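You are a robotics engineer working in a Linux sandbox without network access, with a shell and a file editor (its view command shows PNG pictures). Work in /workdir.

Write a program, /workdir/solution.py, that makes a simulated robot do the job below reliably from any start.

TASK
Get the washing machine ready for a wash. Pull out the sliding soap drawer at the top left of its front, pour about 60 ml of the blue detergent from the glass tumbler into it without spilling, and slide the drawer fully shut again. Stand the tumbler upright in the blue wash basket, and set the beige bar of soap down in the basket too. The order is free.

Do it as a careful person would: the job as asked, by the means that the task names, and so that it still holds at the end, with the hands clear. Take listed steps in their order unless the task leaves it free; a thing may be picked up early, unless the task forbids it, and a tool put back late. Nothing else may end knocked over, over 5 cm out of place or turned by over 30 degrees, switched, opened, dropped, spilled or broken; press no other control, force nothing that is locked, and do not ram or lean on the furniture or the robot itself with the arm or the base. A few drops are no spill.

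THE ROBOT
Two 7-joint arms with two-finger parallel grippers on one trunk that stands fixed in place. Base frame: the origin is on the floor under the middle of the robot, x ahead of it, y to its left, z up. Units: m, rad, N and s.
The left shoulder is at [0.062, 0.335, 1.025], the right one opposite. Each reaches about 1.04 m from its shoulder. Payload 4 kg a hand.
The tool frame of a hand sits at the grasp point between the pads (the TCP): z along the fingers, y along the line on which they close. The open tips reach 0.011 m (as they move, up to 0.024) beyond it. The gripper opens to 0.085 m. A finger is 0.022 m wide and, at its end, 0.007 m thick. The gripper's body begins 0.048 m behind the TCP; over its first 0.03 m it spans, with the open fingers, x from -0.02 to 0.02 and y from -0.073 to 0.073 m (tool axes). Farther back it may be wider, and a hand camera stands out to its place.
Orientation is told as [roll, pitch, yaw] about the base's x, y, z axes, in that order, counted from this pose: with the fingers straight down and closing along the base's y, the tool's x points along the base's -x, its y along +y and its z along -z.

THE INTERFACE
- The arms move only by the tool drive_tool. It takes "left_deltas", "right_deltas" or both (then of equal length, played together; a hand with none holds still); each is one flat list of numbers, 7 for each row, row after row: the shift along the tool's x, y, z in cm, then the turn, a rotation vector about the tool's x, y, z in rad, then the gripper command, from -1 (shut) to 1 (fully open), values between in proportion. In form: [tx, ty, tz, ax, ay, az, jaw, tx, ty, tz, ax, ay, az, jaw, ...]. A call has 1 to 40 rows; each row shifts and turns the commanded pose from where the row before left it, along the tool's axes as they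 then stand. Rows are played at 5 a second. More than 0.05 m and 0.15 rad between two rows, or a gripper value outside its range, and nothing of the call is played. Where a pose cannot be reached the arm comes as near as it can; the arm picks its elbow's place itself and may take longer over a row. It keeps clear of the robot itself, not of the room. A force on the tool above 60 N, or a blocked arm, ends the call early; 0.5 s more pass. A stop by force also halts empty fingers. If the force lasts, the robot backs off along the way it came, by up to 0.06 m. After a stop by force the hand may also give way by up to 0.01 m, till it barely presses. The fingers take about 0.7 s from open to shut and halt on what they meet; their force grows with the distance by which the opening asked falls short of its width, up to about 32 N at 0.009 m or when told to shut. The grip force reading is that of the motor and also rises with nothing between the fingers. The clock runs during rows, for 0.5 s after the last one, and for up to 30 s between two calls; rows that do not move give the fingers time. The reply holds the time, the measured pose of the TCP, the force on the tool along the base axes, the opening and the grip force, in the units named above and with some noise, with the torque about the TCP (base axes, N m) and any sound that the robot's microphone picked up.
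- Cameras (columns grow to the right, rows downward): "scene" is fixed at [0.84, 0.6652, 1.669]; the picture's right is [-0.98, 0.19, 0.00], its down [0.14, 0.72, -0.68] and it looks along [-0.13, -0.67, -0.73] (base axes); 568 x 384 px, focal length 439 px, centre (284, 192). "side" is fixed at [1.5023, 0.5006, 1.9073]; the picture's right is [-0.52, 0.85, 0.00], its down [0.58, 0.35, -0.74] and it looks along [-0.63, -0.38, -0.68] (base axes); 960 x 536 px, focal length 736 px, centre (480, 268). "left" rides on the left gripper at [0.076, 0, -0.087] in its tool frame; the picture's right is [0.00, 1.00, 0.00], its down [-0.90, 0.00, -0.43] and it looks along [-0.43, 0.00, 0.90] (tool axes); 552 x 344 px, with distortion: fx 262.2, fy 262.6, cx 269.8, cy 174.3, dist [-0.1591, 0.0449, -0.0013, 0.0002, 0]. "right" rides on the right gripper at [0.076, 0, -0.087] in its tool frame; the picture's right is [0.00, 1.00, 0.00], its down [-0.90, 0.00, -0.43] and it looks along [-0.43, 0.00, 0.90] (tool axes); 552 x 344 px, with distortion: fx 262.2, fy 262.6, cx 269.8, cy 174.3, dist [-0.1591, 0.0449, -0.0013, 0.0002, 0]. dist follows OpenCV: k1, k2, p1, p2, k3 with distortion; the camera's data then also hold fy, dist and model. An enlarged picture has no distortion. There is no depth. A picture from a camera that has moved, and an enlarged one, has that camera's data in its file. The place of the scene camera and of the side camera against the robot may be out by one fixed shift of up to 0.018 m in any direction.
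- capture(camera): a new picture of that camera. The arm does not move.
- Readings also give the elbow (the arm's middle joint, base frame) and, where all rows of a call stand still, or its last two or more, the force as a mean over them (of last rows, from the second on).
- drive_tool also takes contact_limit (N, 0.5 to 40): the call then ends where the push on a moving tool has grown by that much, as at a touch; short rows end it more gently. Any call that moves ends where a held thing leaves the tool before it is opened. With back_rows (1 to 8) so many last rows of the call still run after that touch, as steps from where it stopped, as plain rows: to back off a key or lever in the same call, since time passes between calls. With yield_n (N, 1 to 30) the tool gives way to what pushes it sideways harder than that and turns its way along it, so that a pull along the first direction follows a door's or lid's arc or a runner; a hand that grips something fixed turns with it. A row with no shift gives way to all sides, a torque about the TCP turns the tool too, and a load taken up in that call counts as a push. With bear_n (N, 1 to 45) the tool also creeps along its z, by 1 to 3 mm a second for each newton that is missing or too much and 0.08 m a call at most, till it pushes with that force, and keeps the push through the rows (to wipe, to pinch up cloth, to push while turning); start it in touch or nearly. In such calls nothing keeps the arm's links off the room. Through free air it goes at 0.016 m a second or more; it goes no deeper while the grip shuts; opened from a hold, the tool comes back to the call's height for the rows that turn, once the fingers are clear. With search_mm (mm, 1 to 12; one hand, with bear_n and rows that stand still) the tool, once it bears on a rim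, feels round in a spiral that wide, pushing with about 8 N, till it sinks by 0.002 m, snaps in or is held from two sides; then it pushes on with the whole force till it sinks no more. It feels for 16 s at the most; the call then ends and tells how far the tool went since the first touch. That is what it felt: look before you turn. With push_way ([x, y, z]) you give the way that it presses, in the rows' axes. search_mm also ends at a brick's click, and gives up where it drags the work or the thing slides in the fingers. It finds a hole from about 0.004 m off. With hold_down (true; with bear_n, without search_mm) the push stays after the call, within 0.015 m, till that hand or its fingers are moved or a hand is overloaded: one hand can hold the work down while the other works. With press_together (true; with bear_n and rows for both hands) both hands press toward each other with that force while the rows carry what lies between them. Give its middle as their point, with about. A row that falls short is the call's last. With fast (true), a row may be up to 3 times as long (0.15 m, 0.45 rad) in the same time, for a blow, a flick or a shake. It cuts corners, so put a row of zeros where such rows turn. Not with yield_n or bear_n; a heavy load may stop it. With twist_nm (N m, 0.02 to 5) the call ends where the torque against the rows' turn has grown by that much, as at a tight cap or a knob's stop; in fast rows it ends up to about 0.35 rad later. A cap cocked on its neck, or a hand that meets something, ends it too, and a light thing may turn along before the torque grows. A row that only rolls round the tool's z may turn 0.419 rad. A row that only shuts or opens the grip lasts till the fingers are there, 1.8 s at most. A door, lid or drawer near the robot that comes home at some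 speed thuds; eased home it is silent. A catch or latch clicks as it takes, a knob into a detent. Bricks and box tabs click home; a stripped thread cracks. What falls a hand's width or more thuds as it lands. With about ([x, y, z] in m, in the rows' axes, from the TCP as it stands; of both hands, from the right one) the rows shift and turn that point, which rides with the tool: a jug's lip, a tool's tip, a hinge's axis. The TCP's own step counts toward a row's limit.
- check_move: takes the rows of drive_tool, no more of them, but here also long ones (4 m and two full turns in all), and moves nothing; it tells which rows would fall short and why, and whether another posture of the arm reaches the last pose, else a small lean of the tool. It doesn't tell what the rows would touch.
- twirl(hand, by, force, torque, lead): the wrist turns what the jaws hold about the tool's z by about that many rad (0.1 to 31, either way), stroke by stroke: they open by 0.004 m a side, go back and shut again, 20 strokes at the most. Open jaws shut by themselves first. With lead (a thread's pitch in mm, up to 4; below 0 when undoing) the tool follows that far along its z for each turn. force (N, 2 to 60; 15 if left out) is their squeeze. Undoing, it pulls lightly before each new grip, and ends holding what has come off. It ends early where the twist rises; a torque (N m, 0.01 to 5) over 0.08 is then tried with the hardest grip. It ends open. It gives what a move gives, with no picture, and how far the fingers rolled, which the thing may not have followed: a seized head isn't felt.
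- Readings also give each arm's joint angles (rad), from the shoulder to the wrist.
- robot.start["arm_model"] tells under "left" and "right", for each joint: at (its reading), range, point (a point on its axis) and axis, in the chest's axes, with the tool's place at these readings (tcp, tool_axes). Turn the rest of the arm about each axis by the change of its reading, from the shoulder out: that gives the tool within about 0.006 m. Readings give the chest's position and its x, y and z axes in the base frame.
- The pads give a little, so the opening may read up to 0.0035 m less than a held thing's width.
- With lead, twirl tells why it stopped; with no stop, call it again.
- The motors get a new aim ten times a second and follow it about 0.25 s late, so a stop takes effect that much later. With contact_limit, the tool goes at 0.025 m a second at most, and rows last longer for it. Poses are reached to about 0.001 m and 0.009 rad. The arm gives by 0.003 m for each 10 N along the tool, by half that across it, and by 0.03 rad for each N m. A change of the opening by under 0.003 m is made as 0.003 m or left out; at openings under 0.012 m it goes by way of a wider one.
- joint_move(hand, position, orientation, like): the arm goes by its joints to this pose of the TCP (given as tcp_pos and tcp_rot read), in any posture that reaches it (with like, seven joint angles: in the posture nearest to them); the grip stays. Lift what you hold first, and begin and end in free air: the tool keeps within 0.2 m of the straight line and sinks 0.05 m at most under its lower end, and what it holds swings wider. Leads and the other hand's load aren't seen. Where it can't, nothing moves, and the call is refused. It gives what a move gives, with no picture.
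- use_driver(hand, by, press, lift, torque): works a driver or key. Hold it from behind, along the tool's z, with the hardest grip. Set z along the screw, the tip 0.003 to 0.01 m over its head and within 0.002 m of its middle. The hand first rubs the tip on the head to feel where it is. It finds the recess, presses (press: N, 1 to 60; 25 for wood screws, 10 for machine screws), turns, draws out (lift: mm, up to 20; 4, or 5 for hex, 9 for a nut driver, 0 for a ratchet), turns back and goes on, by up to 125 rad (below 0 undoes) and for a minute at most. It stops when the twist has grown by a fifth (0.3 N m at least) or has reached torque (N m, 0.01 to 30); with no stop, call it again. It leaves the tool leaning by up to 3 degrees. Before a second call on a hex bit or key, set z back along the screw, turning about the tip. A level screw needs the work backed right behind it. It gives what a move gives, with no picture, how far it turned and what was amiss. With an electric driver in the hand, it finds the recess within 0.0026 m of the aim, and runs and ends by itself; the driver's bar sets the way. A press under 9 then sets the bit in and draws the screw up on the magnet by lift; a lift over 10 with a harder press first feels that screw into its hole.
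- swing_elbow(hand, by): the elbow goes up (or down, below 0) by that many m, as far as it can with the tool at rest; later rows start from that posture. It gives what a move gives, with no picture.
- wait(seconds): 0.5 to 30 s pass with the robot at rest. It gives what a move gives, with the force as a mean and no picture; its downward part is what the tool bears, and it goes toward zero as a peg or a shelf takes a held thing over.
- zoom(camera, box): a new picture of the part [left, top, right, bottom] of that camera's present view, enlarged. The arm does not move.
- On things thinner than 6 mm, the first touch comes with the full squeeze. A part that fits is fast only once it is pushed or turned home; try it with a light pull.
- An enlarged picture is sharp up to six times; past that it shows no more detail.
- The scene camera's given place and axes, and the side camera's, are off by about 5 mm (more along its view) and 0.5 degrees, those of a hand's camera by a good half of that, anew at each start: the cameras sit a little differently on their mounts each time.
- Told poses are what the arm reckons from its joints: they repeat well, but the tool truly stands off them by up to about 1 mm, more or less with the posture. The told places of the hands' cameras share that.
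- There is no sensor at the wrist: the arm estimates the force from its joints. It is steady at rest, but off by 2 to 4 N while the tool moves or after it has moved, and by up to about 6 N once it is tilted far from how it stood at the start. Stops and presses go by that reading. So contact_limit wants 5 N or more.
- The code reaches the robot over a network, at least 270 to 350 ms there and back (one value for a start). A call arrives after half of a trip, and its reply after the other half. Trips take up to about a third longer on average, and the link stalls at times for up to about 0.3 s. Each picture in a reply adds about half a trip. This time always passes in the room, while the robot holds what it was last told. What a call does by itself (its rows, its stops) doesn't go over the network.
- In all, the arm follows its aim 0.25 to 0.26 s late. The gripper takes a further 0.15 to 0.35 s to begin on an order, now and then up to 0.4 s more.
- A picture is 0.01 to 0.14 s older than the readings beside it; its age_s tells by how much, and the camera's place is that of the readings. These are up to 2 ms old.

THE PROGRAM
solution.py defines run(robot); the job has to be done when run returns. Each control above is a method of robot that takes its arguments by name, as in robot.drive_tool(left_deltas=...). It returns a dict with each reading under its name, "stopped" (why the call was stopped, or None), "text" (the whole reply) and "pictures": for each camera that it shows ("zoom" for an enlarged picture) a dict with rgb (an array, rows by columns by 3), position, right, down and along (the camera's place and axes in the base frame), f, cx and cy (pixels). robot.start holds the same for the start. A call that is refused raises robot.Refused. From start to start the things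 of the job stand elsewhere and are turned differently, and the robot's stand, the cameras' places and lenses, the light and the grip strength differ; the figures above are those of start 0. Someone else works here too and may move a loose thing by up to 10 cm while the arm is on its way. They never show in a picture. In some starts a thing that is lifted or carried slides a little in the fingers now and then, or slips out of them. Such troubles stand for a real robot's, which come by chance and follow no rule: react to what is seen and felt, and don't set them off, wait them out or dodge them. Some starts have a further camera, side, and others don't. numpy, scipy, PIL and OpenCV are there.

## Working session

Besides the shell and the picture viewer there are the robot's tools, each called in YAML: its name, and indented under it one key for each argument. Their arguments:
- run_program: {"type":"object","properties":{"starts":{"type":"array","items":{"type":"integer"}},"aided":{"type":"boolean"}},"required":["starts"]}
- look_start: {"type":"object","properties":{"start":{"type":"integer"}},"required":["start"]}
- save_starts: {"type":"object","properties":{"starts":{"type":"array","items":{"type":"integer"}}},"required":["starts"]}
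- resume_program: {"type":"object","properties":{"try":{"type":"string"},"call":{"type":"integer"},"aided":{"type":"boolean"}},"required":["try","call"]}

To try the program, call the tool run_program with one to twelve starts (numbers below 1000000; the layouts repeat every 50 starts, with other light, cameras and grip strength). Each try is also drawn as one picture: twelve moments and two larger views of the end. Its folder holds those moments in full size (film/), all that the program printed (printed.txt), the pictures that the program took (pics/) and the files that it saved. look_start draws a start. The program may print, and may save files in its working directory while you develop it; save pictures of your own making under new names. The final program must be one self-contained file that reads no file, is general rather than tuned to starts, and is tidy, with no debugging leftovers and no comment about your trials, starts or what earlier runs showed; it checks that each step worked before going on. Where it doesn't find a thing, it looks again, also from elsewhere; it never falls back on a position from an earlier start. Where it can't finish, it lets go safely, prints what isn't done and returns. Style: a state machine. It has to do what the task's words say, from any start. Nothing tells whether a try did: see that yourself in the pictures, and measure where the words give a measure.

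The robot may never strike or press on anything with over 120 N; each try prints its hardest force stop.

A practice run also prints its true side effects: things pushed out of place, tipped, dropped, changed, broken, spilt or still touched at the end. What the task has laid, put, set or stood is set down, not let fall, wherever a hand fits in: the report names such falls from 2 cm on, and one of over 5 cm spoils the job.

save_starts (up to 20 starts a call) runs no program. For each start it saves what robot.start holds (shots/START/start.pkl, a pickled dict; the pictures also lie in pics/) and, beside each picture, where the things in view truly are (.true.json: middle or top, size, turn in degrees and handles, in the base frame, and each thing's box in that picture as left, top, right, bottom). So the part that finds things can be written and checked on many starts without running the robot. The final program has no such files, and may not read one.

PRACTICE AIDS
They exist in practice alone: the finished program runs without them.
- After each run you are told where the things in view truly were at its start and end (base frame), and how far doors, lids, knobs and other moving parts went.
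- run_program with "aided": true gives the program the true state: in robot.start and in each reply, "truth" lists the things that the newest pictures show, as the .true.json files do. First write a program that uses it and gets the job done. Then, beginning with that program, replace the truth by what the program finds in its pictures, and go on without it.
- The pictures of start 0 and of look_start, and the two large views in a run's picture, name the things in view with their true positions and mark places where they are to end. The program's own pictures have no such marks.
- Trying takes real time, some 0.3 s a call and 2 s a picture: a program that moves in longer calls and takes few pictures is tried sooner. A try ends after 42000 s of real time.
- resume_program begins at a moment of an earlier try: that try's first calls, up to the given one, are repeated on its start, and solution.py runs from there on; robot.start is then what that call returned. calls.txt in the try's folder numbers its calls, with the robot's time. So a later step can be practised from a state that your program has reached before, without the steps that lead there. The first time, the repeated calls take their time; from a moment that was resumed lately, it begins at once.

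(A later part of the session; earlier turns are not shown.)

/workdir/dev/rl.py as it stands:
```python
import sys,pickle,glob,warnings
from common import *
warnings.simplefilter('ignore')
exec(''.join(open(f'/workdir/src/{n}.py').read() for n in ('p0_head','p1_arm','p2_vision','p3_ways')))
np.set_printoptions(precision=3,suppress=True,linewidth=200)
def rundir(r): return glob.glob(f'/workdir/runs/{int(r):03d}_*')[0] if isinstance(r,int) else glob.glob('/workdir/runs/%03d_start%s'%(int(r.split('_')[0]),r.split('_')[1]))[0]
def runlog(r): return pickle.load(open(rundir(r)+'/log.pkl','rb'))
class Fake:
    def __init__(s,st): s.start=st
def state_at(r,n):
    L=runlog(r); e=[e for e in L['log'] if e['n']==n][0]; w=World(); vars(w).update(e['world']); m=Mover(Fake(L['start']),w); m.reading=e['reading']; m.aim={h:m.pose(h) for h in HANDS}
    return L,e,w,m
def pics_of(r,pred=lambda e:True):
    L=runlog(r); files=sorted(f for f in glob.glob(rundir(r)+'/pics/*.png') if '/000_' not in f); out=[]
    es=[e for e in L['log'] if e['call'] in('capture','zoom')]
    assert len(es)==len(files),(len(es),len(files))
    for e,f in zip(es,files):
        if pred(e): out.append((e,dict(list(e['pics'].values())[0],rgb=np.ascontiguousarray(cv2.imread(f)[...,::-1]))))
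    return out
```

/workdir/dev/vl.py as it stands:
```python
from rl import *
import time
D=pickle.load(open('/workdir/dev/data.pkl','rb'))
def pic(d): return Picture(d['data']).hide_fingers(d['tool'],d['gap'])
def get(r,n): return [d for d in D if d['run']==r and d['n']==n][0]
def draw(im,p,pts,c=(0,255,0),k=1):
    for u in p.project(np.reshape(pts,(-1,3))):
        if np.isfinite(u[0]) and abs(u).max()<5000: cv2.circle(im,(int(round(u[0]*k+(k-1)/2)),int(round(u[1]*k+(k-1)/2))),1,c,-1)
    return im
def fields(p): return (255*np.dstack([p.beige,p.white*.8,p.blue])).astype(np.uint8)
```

```bash
cd /workdir/dev; cat > x3.py <<'E'
from vl import *
def look(r,ns):
    out=[]
    for e,p in pics_of(r,lambda e:e['n'] in ns):
        im=cv2.resize(p['rgb'],(552,344)); cv2.putText(im,f"{r} #{e['n']}",(4,16),0,.5,(0,255,0),1); out.append(im)
    return out
ims=[]
for a in sys.argv[1:]:
    r,ns=a.split(':'); ims+=look(r,[int(n) for n in ns.split(',')])
ims+=[ims[0]*0]*(-len(ims)%3)
cv2.imwrite('a.png',np.vstack([np.hstack(ims[i:i+3]) for i in range(0,len(ims),3)])[...,::-1])
E
python x3.py 16_60:135,137,142,143 16_71:30,32,37
```

```text
(no output)
```

View /workdir/dev/a.png

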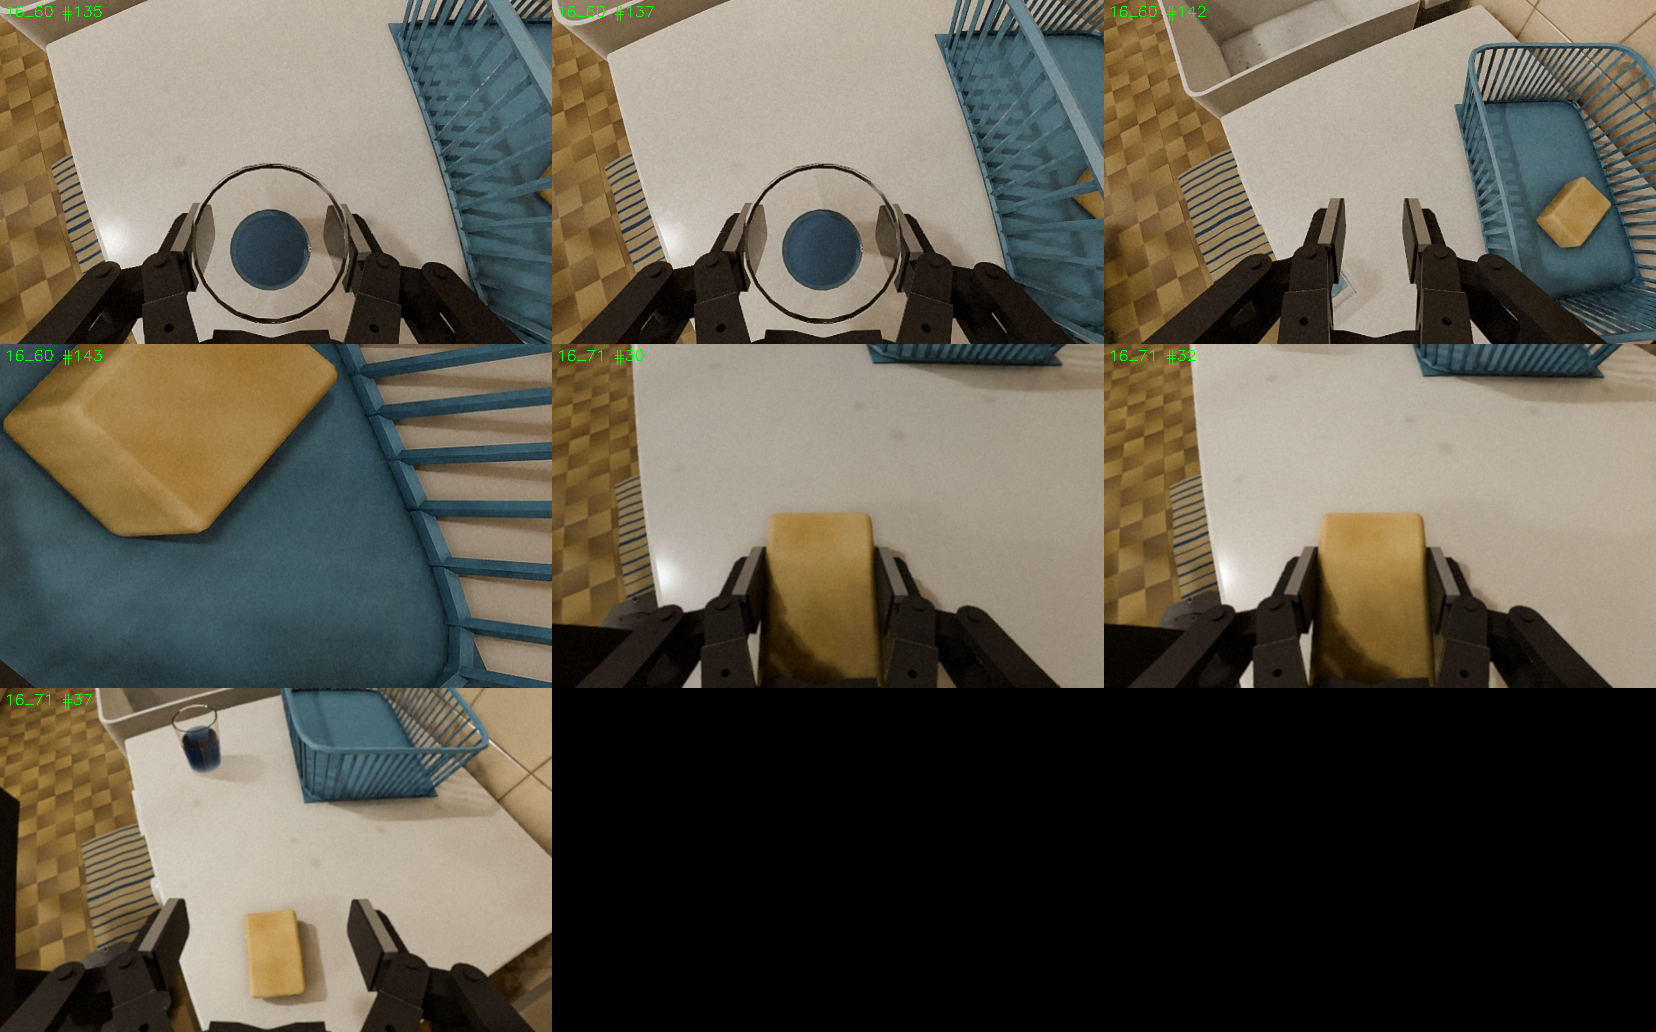

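```bash
cd /workdir; ls; wc -l src/*.py; cat build.sh; ls runs | tail -20
```

```text
__pycache__
build.sh
dev
pics
runs
shots
solution.py
src
start0
   154 src/p0_head.py
   459 src/p1_arm.py
   437 src/p2_vision.py
   320 src/p3_ways.py
   582 src/p4_job.py
    70 src/p9_dev.py
  2022 total
#!/bin/bash
cd /workdir/src
case $1 in
 dev) cat p0_head.py p1_arm.py p2_vision.py p3_ways.py p4_job.py p9_dev.py > ../solution.py;;
 final) cat p0_head.py p1_arm.py p2_vision.py p3_ways.py p4_job.py | grep -v DEBUG > ../solution.py;;
esac
python -m py_compile ../solution.py && wc -l ../solution.py
013_start31
013_start48
013_start7
014_start1
014_start48
014_start7
015_start50
015_start53
015_start55
015_start64
015_start81
015_start98
016_start51
016_start56
016_start58
016_start60
016_start62
016_start69
016_start71
016_start87
```

```bash
cd /workdir; cat src/p0_head.py src/p1_arm.py
```

```text
"""Get the washing machine ready for a wash.

A state machine (class Job) finds the machine and the things on its top, sets the soap
down in the basket, pulls the soap drawer out, pours the dose into the main compartment,
gauges what is left in the tumbler, shuts the drawer and stands the tumbler in the basket.

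Poses are 4 x 4 matrices in the base frame, often in batches.  The machine's frame lies
on the floor under the middle of the shut handle's face: x into the machine, y to the left.
Loose things have their frame in the middle of their underside.
"""
import itertools
from collections import Counter
from types import SimpleNamespace

import cv2
import numpy as np
from scipy.ndimage import map_coordinates
from scipy.optimize import brentq
from scipy.spatial.transform import Rotation

HANDS = ("left", "right")
DEG = np.pi / 180

# The machine, in its own frame.
TOP = 0.85
TOP_X, TOP_Y = (0.024, 0.575), (-0.488, 0.110)
HANDLE_Z, HANDLE_HEIGHT = 0.7535, 0.024
DRAWER_TOP, DRAWER_BOX_X = 0.825, 0.049
MAIN_COMPARTMENT_Y = 0.042

# The loose things.
SOAP = (0.085, 0.055, 0.040)
BASKET_RIM, BASKET_BASE = (0.171, 0.131), (0.152, 0.113)    # half sizes
BASKET_HEIGHT, BASKET_FLOOR, BASKET_CORNER, BASKET_TUBE = 0.114, 0.004, 0.05, 0.005
TUMBLER_HEIGHT, TUMBLER_FLOOR, TUMBLER_WALL = 0.09, 0.006, 0.002
TUMBLER_RADII = (0.026, 0.0325)                               # outside, at foot and rim
RIM_RADIUS = 0.0308                                         # of the dark ring as which the rim shows

DOSE_ML, DOSE_SLACK_ML = 60.0, 6.0
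LIP_HEAD = 0.0025       # detergent stops running while it still stands this far over the lip

# The hand.
FULL_GAP = 0.085
HANDLE_GAP = 0.055      # the opening with which the fingers go round the handle
SOAP_SQUEEZE = 0.0055   # shutting this far under the soap's width holds it and does not crack it
WRIST_TO_TCP = 0.3095
ROW_S = 0.2


class Trouble(Exception):
    """A step did not work; the state machine decides how to go on."""


class NoWay(Trouble):
    """No motion of the arms does the step as things stand."""


# --------------------------------------------------------------------------- geometry

def shift(x=0.0, y=0.0, z=0.0):
    x, y, z = np.broadcast_arrays(x, y, z)
    pose = np.tile(np.eye(4), x.shape + (1, 1))
    pose[..., 0, 3], pose[..., 1, 3], pose[..., 2, 3] = x, y, z
    return pose


def turn(axis, angle):
    angle = np.asarray(angle, float)
    i, j = {"x": (1, 2), "y": (2, 0), "z": (0, 1)}[axis]
    pose = np.tile(np.eye(4), angle.shape + (1, 1))
    pose[..., i, i] = pose[..., j, j] = np.cos(angle)
    pose[..., j, i], pose[..., i, j] = np.sin(angle), -np.sin(angle)
    return pose


def planar(x, y, yaw=0.0, z=0.0):
    return shift(x, y, z) @ turn("z", yaw)


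def pointing(heading, dip):
    """Tool turn with the fingers along a heading, dipped below level, the camera on top."""
    level = np.array([[0, 0, 1, 0], [0, -1, 0, 0], [1, 0, 0, 0], [0, 0, 0, 1.0]])
    return turn("z", heading) @ turn("y", dip) @ level


def inv(pose):
    return np.linalg.inv(pose)


def place_of(pose):
    return pose[..., :3, 3]


def yaw_of(pose):
    return np.arctan2(pose[..., 1, 0], pose[..., 0, 0])


def bearing(origin, target):
    return np.arctan2(target[..., 1] - origin[..., 1], target[..., 0] - origin[..., 0])


def apply(pose, points):
    """Points (..., n, 3) carried by poses (..., 4, 4)."""
    return np.asarray(points) @ np.swapaxes(pose[..., :3, :3], -1, -2) + pose[..., None, :3, 3]


def norm(vectors):
    return np.linalg.norm(vectors, axis=-1)


def unit(vectors):
    return vectors / norm(vectors)[..., None]


def wrap(angle):
    return (angle + np.pi) % (2 * np.pi) - np.pi


def rotvec(matrix):
    flat = Rotation.from_matrix(matrix.reshape(-1, 3, 3)).as_rotvec()
    return flat.reshape(matrix.shape[:-1])


def apart(a, b):
    """Distance and angle between poses."""
    cos = ((a[..., :3, :3] * b[..., :3, :3]).sum((-1, -2)) - 1) / 2
    return norm(place_of(a) - place_of(b)), np.arccos(np.clip(cos, -1, 1))


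def blend(a, b, shares):
    """Poses (..., len(shares), 4, 4) on the straight way from a to b."""
    shares = np.asarray(shares)[:, None]
    spin = rotvec(np.swapaxes(a[..., :3, :3], -1, -2) @ b[..., :3, :3])[..., None, :] * shares
    way = shift(z=np.zeros(spin.shape[:-1]))
    part = Rotation.from_rotvec(spin.reshape(-1, 3)).as_matrix().reshape(spin.shape + (3,))
    way[..., :3, :3] = a[..., None, :3, :3] @ part
    way[..., :3, 3] = place_of(a)[..., None, :] + (place_of(b) - place_of(a))[..., None, :] * shares
    return way


def sequence(*poses):
    """Key poses (n, k, 4, 4) from k batches of poses."""
    return np.stack(np.broadcast_arrays(*(np.reshape(p, (-1, 4, 4)) for p in poses)), axis=1)


def options(**choices):
    """Every combination of the given choices, as arrays by name."""
    mesh = np.meshgrid(*choices.values(), indexing="ij")
    return SimpleNamespace(**{name: m.ravel() for name, m in zip(choices, mesh)})


def shortfall(value, wanted):
    return np.clip(1 - value / wanted, 0, None) ** 2


# --------------------------------------------------------------------------- arms and room

class Arm:
    """Kinematics of one arm, for batches of postures."""

    def __init__(self, model, chest):
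        self.at = np.array(model["at"])
        self.low, self.high = np.array(model["range"]).T
        self.points = np.array(model["point"]) + chest
        self.axes = unit(np.array(model["axis"]))
        self.tool = shift(*(np.array(model["tcp"]) + chest))
        self.tool[:3, :3] = Rotation.from_matrix(np.array(model["tool_axes"]).T).as_matrix()
        tool, points, axes = self.forward(np.zeros((1, 7)))
        self.signs = np.sign(axes[0].sum(1))
        self.straight_tool = tool[0, :3, :3]
        self.shoulder = np.array([*points[0, 0, :2], points[0, 1, 2]])
        self.upper, self.fore = np.diff(points[0, [1, 3, 5], 2])

    def forward(self, q):
        """Tool poses, and a point and the axis of every joint."""
        rot, offset = np.tile(np.eye(3), (len(q), 1, 1)), np.zeros((len(q), 3))
        points, axes = [], []
        for point, axis, angle in zip(self.points, self.axes, (q - self.at).T[..., None, None]):
            points.append(rot @ point + offset)
            axes.append(rot @ axis)
            k = np.cross(np.eye(3), axis)
            rot = rot @ (np.eye(3) + np.sin(angle) * k + (1 - np.cos(angle)) * (k @ k))
            offset = points[-1] - rot @ point
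        moved = shift(*offset.T)
        moved[:, :3, :3] = rot
        return moved @ self.tool, np.stack(points, 1), np.stack(axes, 1)

    def pursue(self, q, target, rounds):
        """Least joint motion towards the target poses, which is how the arm itself moves."""
        for _ in range(rounds):
            tool, points, axes = self.forward(q)
            jac = np.concatenate([np.cross(axes, place_of(tool)[:, None] - points), 0.3 * axes], 2)
            spin = np.cross(tool[:, :3, :3], target[..., :3, :3], axis=-2).sum(-1) / 2
            miss = np.concatenate([place_of(target) - place_of(tool), 0.3 * spin], 1)
            gram = jac.transpose(0, 2, 1) @ jac + 2e-5 * np.eye(6)
            q = q + np.clip((jac @ np.linalg.solve(gram, miss[..., None]))[..., 0], -0.4, 0.4)
        return q

    def stretch(self, poses):
        """Distance from the shoulder to the wrist."""
        return norm(place_of(poses) - WRIST_TO_TCP * poses[..., :3, 2] - self.shoulder)

    def postures(self, poses, swivel, flip):
        """Joint angles for poses, the elbow swung from its top place, the wrist either way."""
        line = place_of(poses) - WRIST_TO_TCP * poses[:, :3, 2] - self.shoulder
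        span = np.clip(norm(line), 0.2, self.upper + self.fore - 1e-3)
        side = unit(np.cross([0, 0, 1.0], line))
        out = (np.cos(swivel)[:, None] * np.cross(unit(line), side) + np.sin(swivel)[:, None] * side)
        cos = (self.upper ** 2 + span ** 2 - self.fore ** 2) / (2 * self.upper * span)
        upper = cos[:, None] * unit(line) + np.sqrt(1 - cos ** 2)[:, None] * out
        hinge = np.cross(out, unit(line))
        elbow = np.stack([np.cross(hinge, upper), hinge, upper], -1)
        bend = np.arccos((span ** 2 - self.upper ** 2 - self.fore ** 2) / (2 * self.upper * self.fore))
        forearm = elbow @ turn("y", bend)[:, :3, :3]
        wrist = forearm.transpose(0, 2, 1) @ poses[:, :3, :3] @ self.straight_tool.T

        def angles(rot, sign):
            return [np.arctan2(sign * rot[:, 1, 2], sign * rot[:, 0, 2]),
                    sign * np.arccos(np.clip(rot[:, 2, 2], -1, 1)),
                    np.arctan2(sign * rot[:, 2, 1], -sign * rot[:, 2, 0])]

        ahead = np.where((upper * line)[:, :2].sum(1) >= 0, 1, -1)
        q = np.stack(angles(elbow, ahead) + [bend] + angles(wrist, flip), 1) * self.signs
        return self.pursue(q, poses, 4)

    def joint_room(self, q):
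        return np.minimum(q - self.low, self.high - q).min(-1)

    @staticmethod
    def links(points):
        """Middles of spheres along the upper arm and the forearm."""
        shoulder, elbow, wrist = (points[..., i, None, :] for i in (1, 3, 5))
        upper = shoulder + (elbow - shoulder) * np.array([[0.52], [0.68], [0.84], [1.0]])
        return np.concatenate([upper, elbow + (wrist - elbow) * np.arange(1, 6)[:, None] / 6], -2)


def tip_reach(gap):
    """How far the finger tips stand out beyond the TCP."""
    return 0.024 - 0.013 * (gap / FULL_GAP) ** 2.6


def hand_spheres(gap, held_gap=None):
    """The hand as spheres in the tool frame: x, y, z, radius, wanted clearance."""
    tip = tip_reach(gap if held_gap is None else held_gap)
    spheres = [(0, 0, -0.31, 0.052, 0.04), (0, 0, -0.27, 0.044, 0.03), (0, 0, -0.09, 0.03, 0.02),
               (-0.043, 0, -0.091, 0.02, 0.02), (-0.043, 0, -0.109, 0.02, 0.02),
               (0.08, 0, -0.097, 0.024, 0.02)]
    spheres += [(0, 0, z, 0.039, 0.02) for z in np.linspace(-0.24, -0.12, 6)]
    for s in (-1, 1):
        spheres += [(0.055, s * 0.026, -0.148, 0.026, 0.02), (0, s * 0.015, -0.07, 0.024, 0.02),
                    (0, s * (0.038 + 0.22 * gap), -0.078, 0.021, 0.02),
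                    (0, s * (gap / 2 + 0.014), tip - 0.055, 0.021, 0.015),
                    (0, s * (gap / 2 + 0.005), tip - 0.026, 0.013, 0.01)]
        spheres += [(x, s * (gap / 2 + 0.004), tip - 0.006, 0.0075, 0.008) for x in (-0.005, 0.005)]
    return np.array(spheres)


def behind_the_tips(spheres):
    return spheres[spheres[:, 2] < -0.03]


def box_distance(points, low, high):
    out = np.maximum(np.subtract(low, points), points - high)
    return norm(np.maximum(out, 0)) + np.minimum(out.max(-1), 0)


class World:
    """What is known of the room and the things, and how far points are from them."""

    # Keep-out boxes (low corner, high corner) in the machine's frame.
    ROOM = [((TOP_X[0], TOP_Y[0], 0), (TOP_X[1], TOP_Y[1], TOP)),       # the machine
            ((-0.008, -0.215, 0.75), (0.03, -0.16, 0.805)),             # its dial
            ((-0.035, -0.43, 0), (0.03, 0.05, 0.675)),                  # its door
            ((0.58, -2, 0), (2, 2, 3)),                                 # the wall
            ((0.27, -2, 1.39), (1, 0.02, 3)),                           # the wall cupboard
            ((0.22, 0.22, 0.85), (1, 2, 3)),                            # heater and taps
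            ((-0.03, 0.16, 0), (1, 2, 0.89)),                           # the sink
            ((0.03, -2, 0), (1, -0.5, 0.85)),                           # the side table
            ((0.08, -2, 0), (1, -0.74, 1.05))]                          # what stands on it
    # The robot's own beam, column, mast and arm bases, and all behind it, in the base frame.
    BODY = [((-0.11, -0.5, 0.65), (0.175, 0.5, 0.75)), ((-0.12, -0.12, 0), (0.12, 0.12, 0.7)),
            ((-0.1, -0.04, 0), (-0.02, 0.04, 2)), ((-2, -2, 0), (-0.2, 2, 3)),
            ((0.01, 0.275, 0), (0.11, 0.385, 1.07)), ((0.01, -0.385, 0), (0.11, -0.275, 1.07))]

    def __init__(self):
        self.machine = self.basket = self.soap = self.tumbler = None
        self.soap_size = SOAP
        self.drawer_out = 0.0

    def basket_distance(self, points):
        local = apply(inv(self.basket), points)
        up = np.clip(local[..., 2:] / BASKET_HEIGHT, 0, 1)
        half = np.add(BASKET_BASE, up * np.subtract(BASKET_RIM, BASKET_BASE)) - 0.005
        out = np.abs(local[..., :2]) - half + BASKET_CORNER
        wall = norm(np.maximum(out, 0)) + np.minimum(out.max(-1), 0) - BASKET_CORNER
        wall_distance = np.hypot(wall, np.maximum(local[..., 2] - BASKET_HEIGHT + 0.004, 0)) - 0.005
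        return wall_distance, wall

    def in_basket(self, pose):
        return self.basket is not None and self.basket_distance(place_of(pose)[None])[1][0] < 0

    def ground(self, pose):
        """The height of what a thing at this place stands on."""
        return TOP + BASKET_FLOOR * self.in_basket(pose)

    def stand(self, name, pose):
        """Note that a thing stands under this pose."""
        setattr(self, name, planar(*place_of(pose)[:2], yaw_of(pose) if name == "soap" else 0.0, self.ground(pose)))

    def things_distance(self, points, skip=()):
        near = np.full(points.shape[:-1], 1.0)
        if self.basket is not None:
            near = np.minimum(near, self.basket_distance(points)[0])
        if self.soap is not None and "soap" not in skip:
            x, y, z = self.soap_size
            local = apply(inv(self.soap), points)
            near = np.minimum(near, box_distance(local, (-x / 2, -y / 2, 0), (x / 2, y / 2, z)))
        if self.tumbler is not None and "tumbler" not in skip:
            local = points - place_of(self.tumbler)
            out = np.stack([norm(local[..., :2]) - TUMBLER_RADII[1], local[..., 2] - TUMBLER_HEIGHT], -1)
            near = np.minimum(near, norm(np.maximum(out, 0)) + np.minimum(out.max(-1), 0))
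        return near

    def distance(self, points, skip=()):
        room = list(self.ROOM)
        if "drawer" not in skip:
            room += [((TOP_X[0] - self.drawer_out, -0.107, 0.725), (0.03, 0.107, DRAWER_TOP)),
                     ((-self.drawer_out, -0.063, 0.74), (0.03, 0.063, 0.767))]
        if self.basket is None:
            room += [((TOP_X[0], TOP_Y[0], 0), (TOP_X[1], TOP_Y[1], TOP + BASKET_HEIGHT))]
        near = self.things_distance(points, skip).ravel()
        flat = points.reshape(-1, 3)
        for boxes, local in ((room, apply(inv(self.machine), flat)), (self.BODY, flat)):
            for low, high in boxes:
                close = np.flatnonzero(((local > np.subtract(low, 0.12)) & (local < np.add(high, 0.12))).all(1))
                near[close] = np.minimum(near[close], box_distance(local[close], low, high))
        return near.reshape(points.shape[:-1])


# --------------------------------------------------------------------------- moving

class Mover:
    """Plans motions of the arms within their joints' ranges and clear of the room, and plays them."""

    DOWN = np.diag([-1.0, 1.0, -1.0])       # the tool's axes at orientation [0, 0, 0]
    LINK_RADIUS = 0.058

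    def __init__(self, robot, world):
        self.robot, self.world, self.reading = robot, world, robot.start
        chest = np.array(robot.start["chest position"])
        self.arms = {hand: Arm(robot.start["arm_model"][hand], chest) for hand in HANDS}
        self.aim = {hand: self.pose(hand) for hand in HANDS}
        self.jaw = {hand: 1.0 for hand in HANDS}
        self.rest = {}      # the posture in which each arm waits while the other works
        self.sounds = ""    # what has been heard during moves
        self.random = np.random.default_rng(0)

    def pose(self, hand):
        pose = shift(*self.reading[hand + "_tcp_pos"])
        pose[:3, :3] = Rotation.from_euler("xyz", self.reading[hand + "_tcp_rot"]).as_matrix() @ self.DOWN
        return pose

    def joints(self, hand):
        return np.array(self.reading[hand + "_joint angles"])

    def gap(self, hand):
        return self.reading[hand + "_finger_gap"]

    def grip_force(self, hand):
        return self.reading[hand + "_gripper_force"]

    def squeezes(self, hand):
        """Whether something keeps the fingers from the opening that was asked."""
        return self.gap(hand) > (self.jaw[hand] + 1) / 2 * FULL_GAP + 0.0012 or self.grip_force(hand) > 2.5

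    # ---- costs: infinite where a motion is not possible, near zero where it has room to spare

    @staticmethod
    def crowding(clear, wanted):
        """Cost of the clearances (n, steps, spheres)."""
        least = clear.min(1)
        cost = shortfall(least, wanted)
        return np.where((least < 0.2 * wanted).any(1), np.inf, 3 * cost.max(1) + 0.3 * cost.sum(1))

    def other_arm_distance(self, hand, points):
        other = HANDS[hand == "left"]
        tool, joints, _ = self.arms[other].forward(self.rest.get(other, self.joints(other))[None])
        near = np.full(points.shape[:-1], 1.0)
        for a, b, radius in ((joints[0, 1], joints[0, 3], 0.07), (joints[0, 3], joints[0, 5], 0.07),
                             (joints[0, 5], place_of(tool[0]), 0.1)):
            share = np.clip((points - a) @ (b - a) / ((b - a) @ (b - a)), 0, 1)
            near = np.minimum(near, norm(points - a - share[..., None] * (b - a)) - radius)
        return near

    def hand_cost(self, poses, spheres, skip=()):
        points = apply(poses, spheres[:, :3])
        return self.crowding(self.world.distance(points, skip) - spheres[:, 3], spheres[:, 4])

    def reach_cost(self, hand, poses):
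        arm = self.arms[hand]
        stretch = arm.stretch(poses)
        spare = arm.upper + arm.fore - stretch.max(1)
        cost = 3 * shortfall(spare, 0.04) + 2 * shortfall(stretch.min(1) - 0.25, 0.1)
        return np.where((spare < 0.003) | (stretch.min(1) < 0.26), np.inf, cost)

    def arm_clearances(self, hand, q, spheres):
        """For postures (n, steps, 7): the tool poses, the links' clearances, the hand's from the other arm."""
        arm = self.arms[hand]
        tool, joints, _ = arm.forward(q.reshape(-1, 7))
        tool = tool.reshape(q.shape[:2] + (4, 4))
        links = arm.links(joints).reshape(q.shape[:2] + (-1, 3))
        clear = np.minimum(self.world.distance(links), self.other_arm_distance(hand, links)) - self.LINK_RADIUS
        return tool, clear, self.other_arm_distance(hand, apply(tool, spheres[:, :3])) - spheres[:, 3]

    def posture_cost(self, hand, q, spheres):
        """Cost of sequences of postures, and their tool poses."""
        tool, links, hands = self.arm_clearances(hand, q, spheres)
        room = self.arms[hand].joint_room(q).min(1)
        cost = self.crowding(links, 0.05) + self.crowding(hands, 0.06) + 4 * shortfall(room, 0.45)
        return np.where(room < 0.08, np.inf, cost), tool

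    # ---- planning

    def plan(self, keys, cost, spheres, hands=HANDS, skip=(), from_here=False, load=None):
        """The best of the options keys (n, k, 4, 4): which hand, which option, which first posture.

        cost: one for each option, or for each hand and option.
        from_here: the hand goes on from where it is; else it may first travel to any posture.
        load: the spheres of a held thing, in the tool frame.
        """
        costs = dict(zip(hands, np.broadcast_to(cost, (len(hands), len(keys)))))
        ranked = []
        for hand in hands:
            total = costs[hand] + self.reach_cost(hand, keys)
            fit = np.flatnonzero(np.isfinite(total))
            fit = fit[np.argsort(total[fit])[:2500]]
            if len(fit):
                total[fit] += self.hand_cost(keys[fit], spheres, skip)
                ranked += [(total[i], hand, i) for i in fit if np.isfinite(total[i])]
        ranked.sort()
        size, found, first = 150 if from_here else 20, [], 0
        for stride in (1, 1, 1, 2, 2, 3, 4, 6, 8, 12, 16, 24, 32):
            batch, first = ranked[first:first + size * stride:stride], first + size * stride
            if not batch or found and min(f[0] for f in found) < batch[0][0] + 0.1 + 0.1 * stride:
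                break
            for hand in hands:
                picks = np.array([i for _, h, i in batch if h == hand], int)
                if len(picks):
                    found += self.rehearse(hand, keys, picks, costs[hand], spheres, skip, from_here, load)
        for total, hand, index, q in sorted(found, key=lambda f: f[0])[:12:2]:
            way = None if from_here else self.way_to(hand, q)
            if from_here or way is not None:
                return SimpleNamespace(hand=hand, index=index, keys=keys[index], way=way, cost=total)
        raise NoWay("no clear way for the arm")

    def rate(self, hand, keys, spheres, skip):
        """The cost of each of a few options for this hand."""
        costs = np.full(len(keys), np.inf)
        for total, _, index, _ in self.rehearse(hand, keys, np.arange(len(keys)), np.zeros(len(keys)), spheres, skip):
            costs[index] = min(costs[index], total)
        return costs

    def rehearse(self, hand, keys, picks, cost, spheres, skip, from_here=False, load=None):
        """Follow the picked options as the arm would; gives (cost, hand, option, first posture)."""
        arm, keys = self.arms[hand], keys[picks]
        if from_here:
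            keys = np.concatenate([np.broadcast_to(self.aim[hand], keys[:, :1].shape), keys], 1)
        path = [keys[:, :1]]
        for a, b in zip(keys.swapaxes(0, 1), keys.swapaxes(0, 1)[1:]):
            far, angle = apart(a, b)
            steps = int(max(far.max() / 0.025, angle.max() / 0.12)) + 1
            path.append(blend(a, b, np.arange(1, steps + 1) / steps))
        path = np.concatenate(path, 1)
        ahead = path[:, 1:] if from_here else path
        base = cost[picks] + self.hand_cost(ahead, spheres, skip) + self.reach_cost(hand, ahead)
        if load is not None:
            clear = self.world.things_distance(apply(ahead, load[:, :3]), skip) - load[:, 3]
            base += self.crowding(clear, load[:, 4])
        usable = np.flatnonzero(np.isfinite(base))
        if not len(usable):
            return []
        if from_here:
            which, q = usable, np.tile(self.joints(hand), (len(usable), 1))
        else:
            o = options(which=usable, swivel=np.arange(-75, 76, 25) * DEG, flip=(1, -1))
            which, q = o.which, arm.postures(path[o.which, 0], o.swivel, o.flip)
        postures = []
        for targets in path[which].swapaxes(0, 1):
            q = arm.pursue(q, targets, 2)
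            postures.append(q)
        postures = np.stack(postures, 1)
        total, tool = self.posture_cost(hand, postures[:, 1:] if from_here else postures, spheres)
        far, angle = apart(tool, ahead[which])
        total += base[which] + np.where((far + 0.3 * angle).max(1) > 0.004, np.inf, 0)
        if path.shape[1] > 1:
            far, angle = apart(path[which, 1:], path[which, :-1])
            haste = np.abs(np.diff(postures, axis=1)).max(2) / (far / 0.3 + angle + 0.02)
            total += 0.1 * np.clip(haste.max(1) - 2, 0, None) ** 2
        if not from_here:
            change = np.abs(postures[:, 0] - self.joints(hand))
            total += 0.03 * change.sum(1) + 0.15 * o.swivel ** 2
        return [(t, hand, picks[w], p[0]) for t, w, p in zip(total, which, postures) if np.isfinite(t)]

    def way_to(self, hand, goal):
        """Postures to pass on the way to a goal posture, or None: straight, else bent round what is in the way."""
        arm, start, spheres = self.arms[hand], self.joints(hand), hand_spheres(FULL_GAP)
        weights = np.array([np.interp(np.linspace(0, 3, 49), range(4), knot) for knot in np.eye(4)]).T

        def judge(vias):
            q = weights[:, :1] * start + weights[:, 1:3] @ vias + weights[:, 3:] * goal
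            tool, links, hands = self.arm_clearances(hand, q, spheres)
            room = self.world.distance(apply(tool, spheres[:, :3])) - spheres[:, 3]
            clear = np.concatenate([links, hands, room], 2)
            needed = 0.05
            for end in (0, -1):
                gone = apart(tool, tool[:, [end]])[0][..., None]
                needed = np.minimum(needed, 0.7 * clear[:, [end]].min(2, keepdims=True) - 0.002 + 0.15 * gone)
            lack = np.clip(needed - clear, 0, None).max(2)
            return lack.max(1) < 0.003, 20 * lack.sum(1) + 0.2 * norm(np.diff(q, axis=1)).sum(1)

        straight = start + (goal - start) * np.array([[1 / 3], [2 / 3]])
        if judge(straight[None])[0][0]:
            return [goal]
        for spread in (0.25, 0.5, 0.8):
            vias, best = straight[None], None
            for round_ in range(7):
                noise = self.random.standard_normal((60, 2, 7)) + self.random.standard_normal((60, 1, 7))
                tried = vias[np.arange(60) % len(vias)] + 0.7 * spread * 0.8 ** round_ * noise
                vias = np.concatenate([vias, np.clip(tried, arm.low + 0.25, arm.high - 0.25)])
                clear, cost = judge(vias)
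                best = vias[np.where(clear, cost, np.inf).argmin()] if clear.any() else best
                vias = vias[np.argsort(cost)[:5]]
                if best is not None and round_ >= 2:
                    return [*best, goal]
        return None

    # ---- acting

    def travel(self, hand, way):
        """Go by the joints, in hops so short that the tool keeps near their straight lines."""
        arm = self.arms[hand]
        for goal in way:
            start = self.joints(hand)
            postures = start + (goal - start) * np.linspace(0, 1, 25)[:, None]
            tools = arm.forward(postures)[0]
            first = 0
            while first < 24:
                for last in range(24, first, -1):
                    line = np.linspace(place_of(tools[first]), place_of(tools[last]), last - first + 1)
                    if norm(line - place_of(tools[first:last + 1])).max() < 0.04:
                        break
                self.hop(hand, tools[last], postures[last])
                first = last

    def hop(self, hand, pose, posture):
        rot = pose[:3, :3] @ self.DOWN
        yaw = np.arctan2(rot[1, 0], rot[0, 0])
        rest = turn("z", -yaw)[:3, :3] @ rot
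        angles = [np.arctan2(-rest[1, 2], rest[1, 1]), np.arctan2(-rest[2, 0], rest[0, 0]), yaw]
        try:
            self.reading = self.robot.joint_move(hand=hand, position=place_of(pose).tolist(),
                                                 orientation=[float(a) for a in angles],
                                                 like=posture.tolist())
        except self.robot.Refused as refusal:
            raise Trouble(f"a move by the joints was refused ({refusal})")
        self.aim[hand] = pose
        self.settle(hand)
        if self.reading["stopped"]:
            raise Trouble(self.reading["stopped"])

    def settle(self, hand, pressing=False):
        """Take the measured pose for the commanded one after a stop, and where the two part with no load."""
        far, angle = apart(self.aim[hand], self.pose(hand))
        if self.reading["stopped"] or not pressing and (far > 0.002 or angle > 0.014):
            self.aim[hand] = self.pose(hand)
        return far, angle

    def drive(self, hand, keys, speed=0.12, spin=0.5, **feel):
        """Go straight through key poses, easing in and out.  Gives whether a touch held the tool back."""
        poses = [self.aim[hand]]
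        for key in np.reshape(keys, (-1, 4, 4)):
            far, angle = apart(poses[-1], key)
            steps = int(max(far / speed, angle / spin) / ROW_S) + 1
            poses += list(blend(poses[-1], key, np.arange(1, steps + 1) / steps))
        while len(poses) > 1:
            part, poses = poses[:39], poses[min(38, len(poses) - 1):]
            part.insert(1, blend(part[0], part[1], [0.35])[0])
            part.insert(-1, blend(part[-2], part[-1], [0.65])[0])
            steps = inv(np.array(part[:-1])) @ np.array(part[1:])
            rows = np.column_stack([100 * place_of(steps), rotvec(steps[:, :3, :3]),
                                    np.full(len(steps), self.jaw[hand])])
            self.reading = self.robot.drive_tool(**{hand + "_deltas": rows.ravel().tolist()}, **feel)
            self.aim[hand] = part[-1]
            self.sounds += str(self.reading.get("heard", ""))
            stopped, feeling = self.reading["stopped"], "contact_limit" in feel
            far, angle = self.settle(hand, feeling)
            if feeling and ("as much as was asked" in stopped if stopped else far > 0.012):
                return True
            if stopped:
                raise Trouble(stopped)
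            if far > 0.012 or angle > 0.07:
                raise Trouble("the arm fell short of its aim")
        return False

    def set_gap(self, hand, gap):
        """Open or shut the fingers; gives the opening that they reach."""
        self.jaw[hand] = float(np.clip(2 * gap / FULL_GAP - 1, -1, 1))
        self.reading = self.robot.drive_tool(**{hand + "_deltas": [0.0] * 6 + [self.jaw[hand]]})
        return self.gap(hand)

    def wait(self, seconds):
        self.reading = self.robot.wait(seconds=seconds)
```

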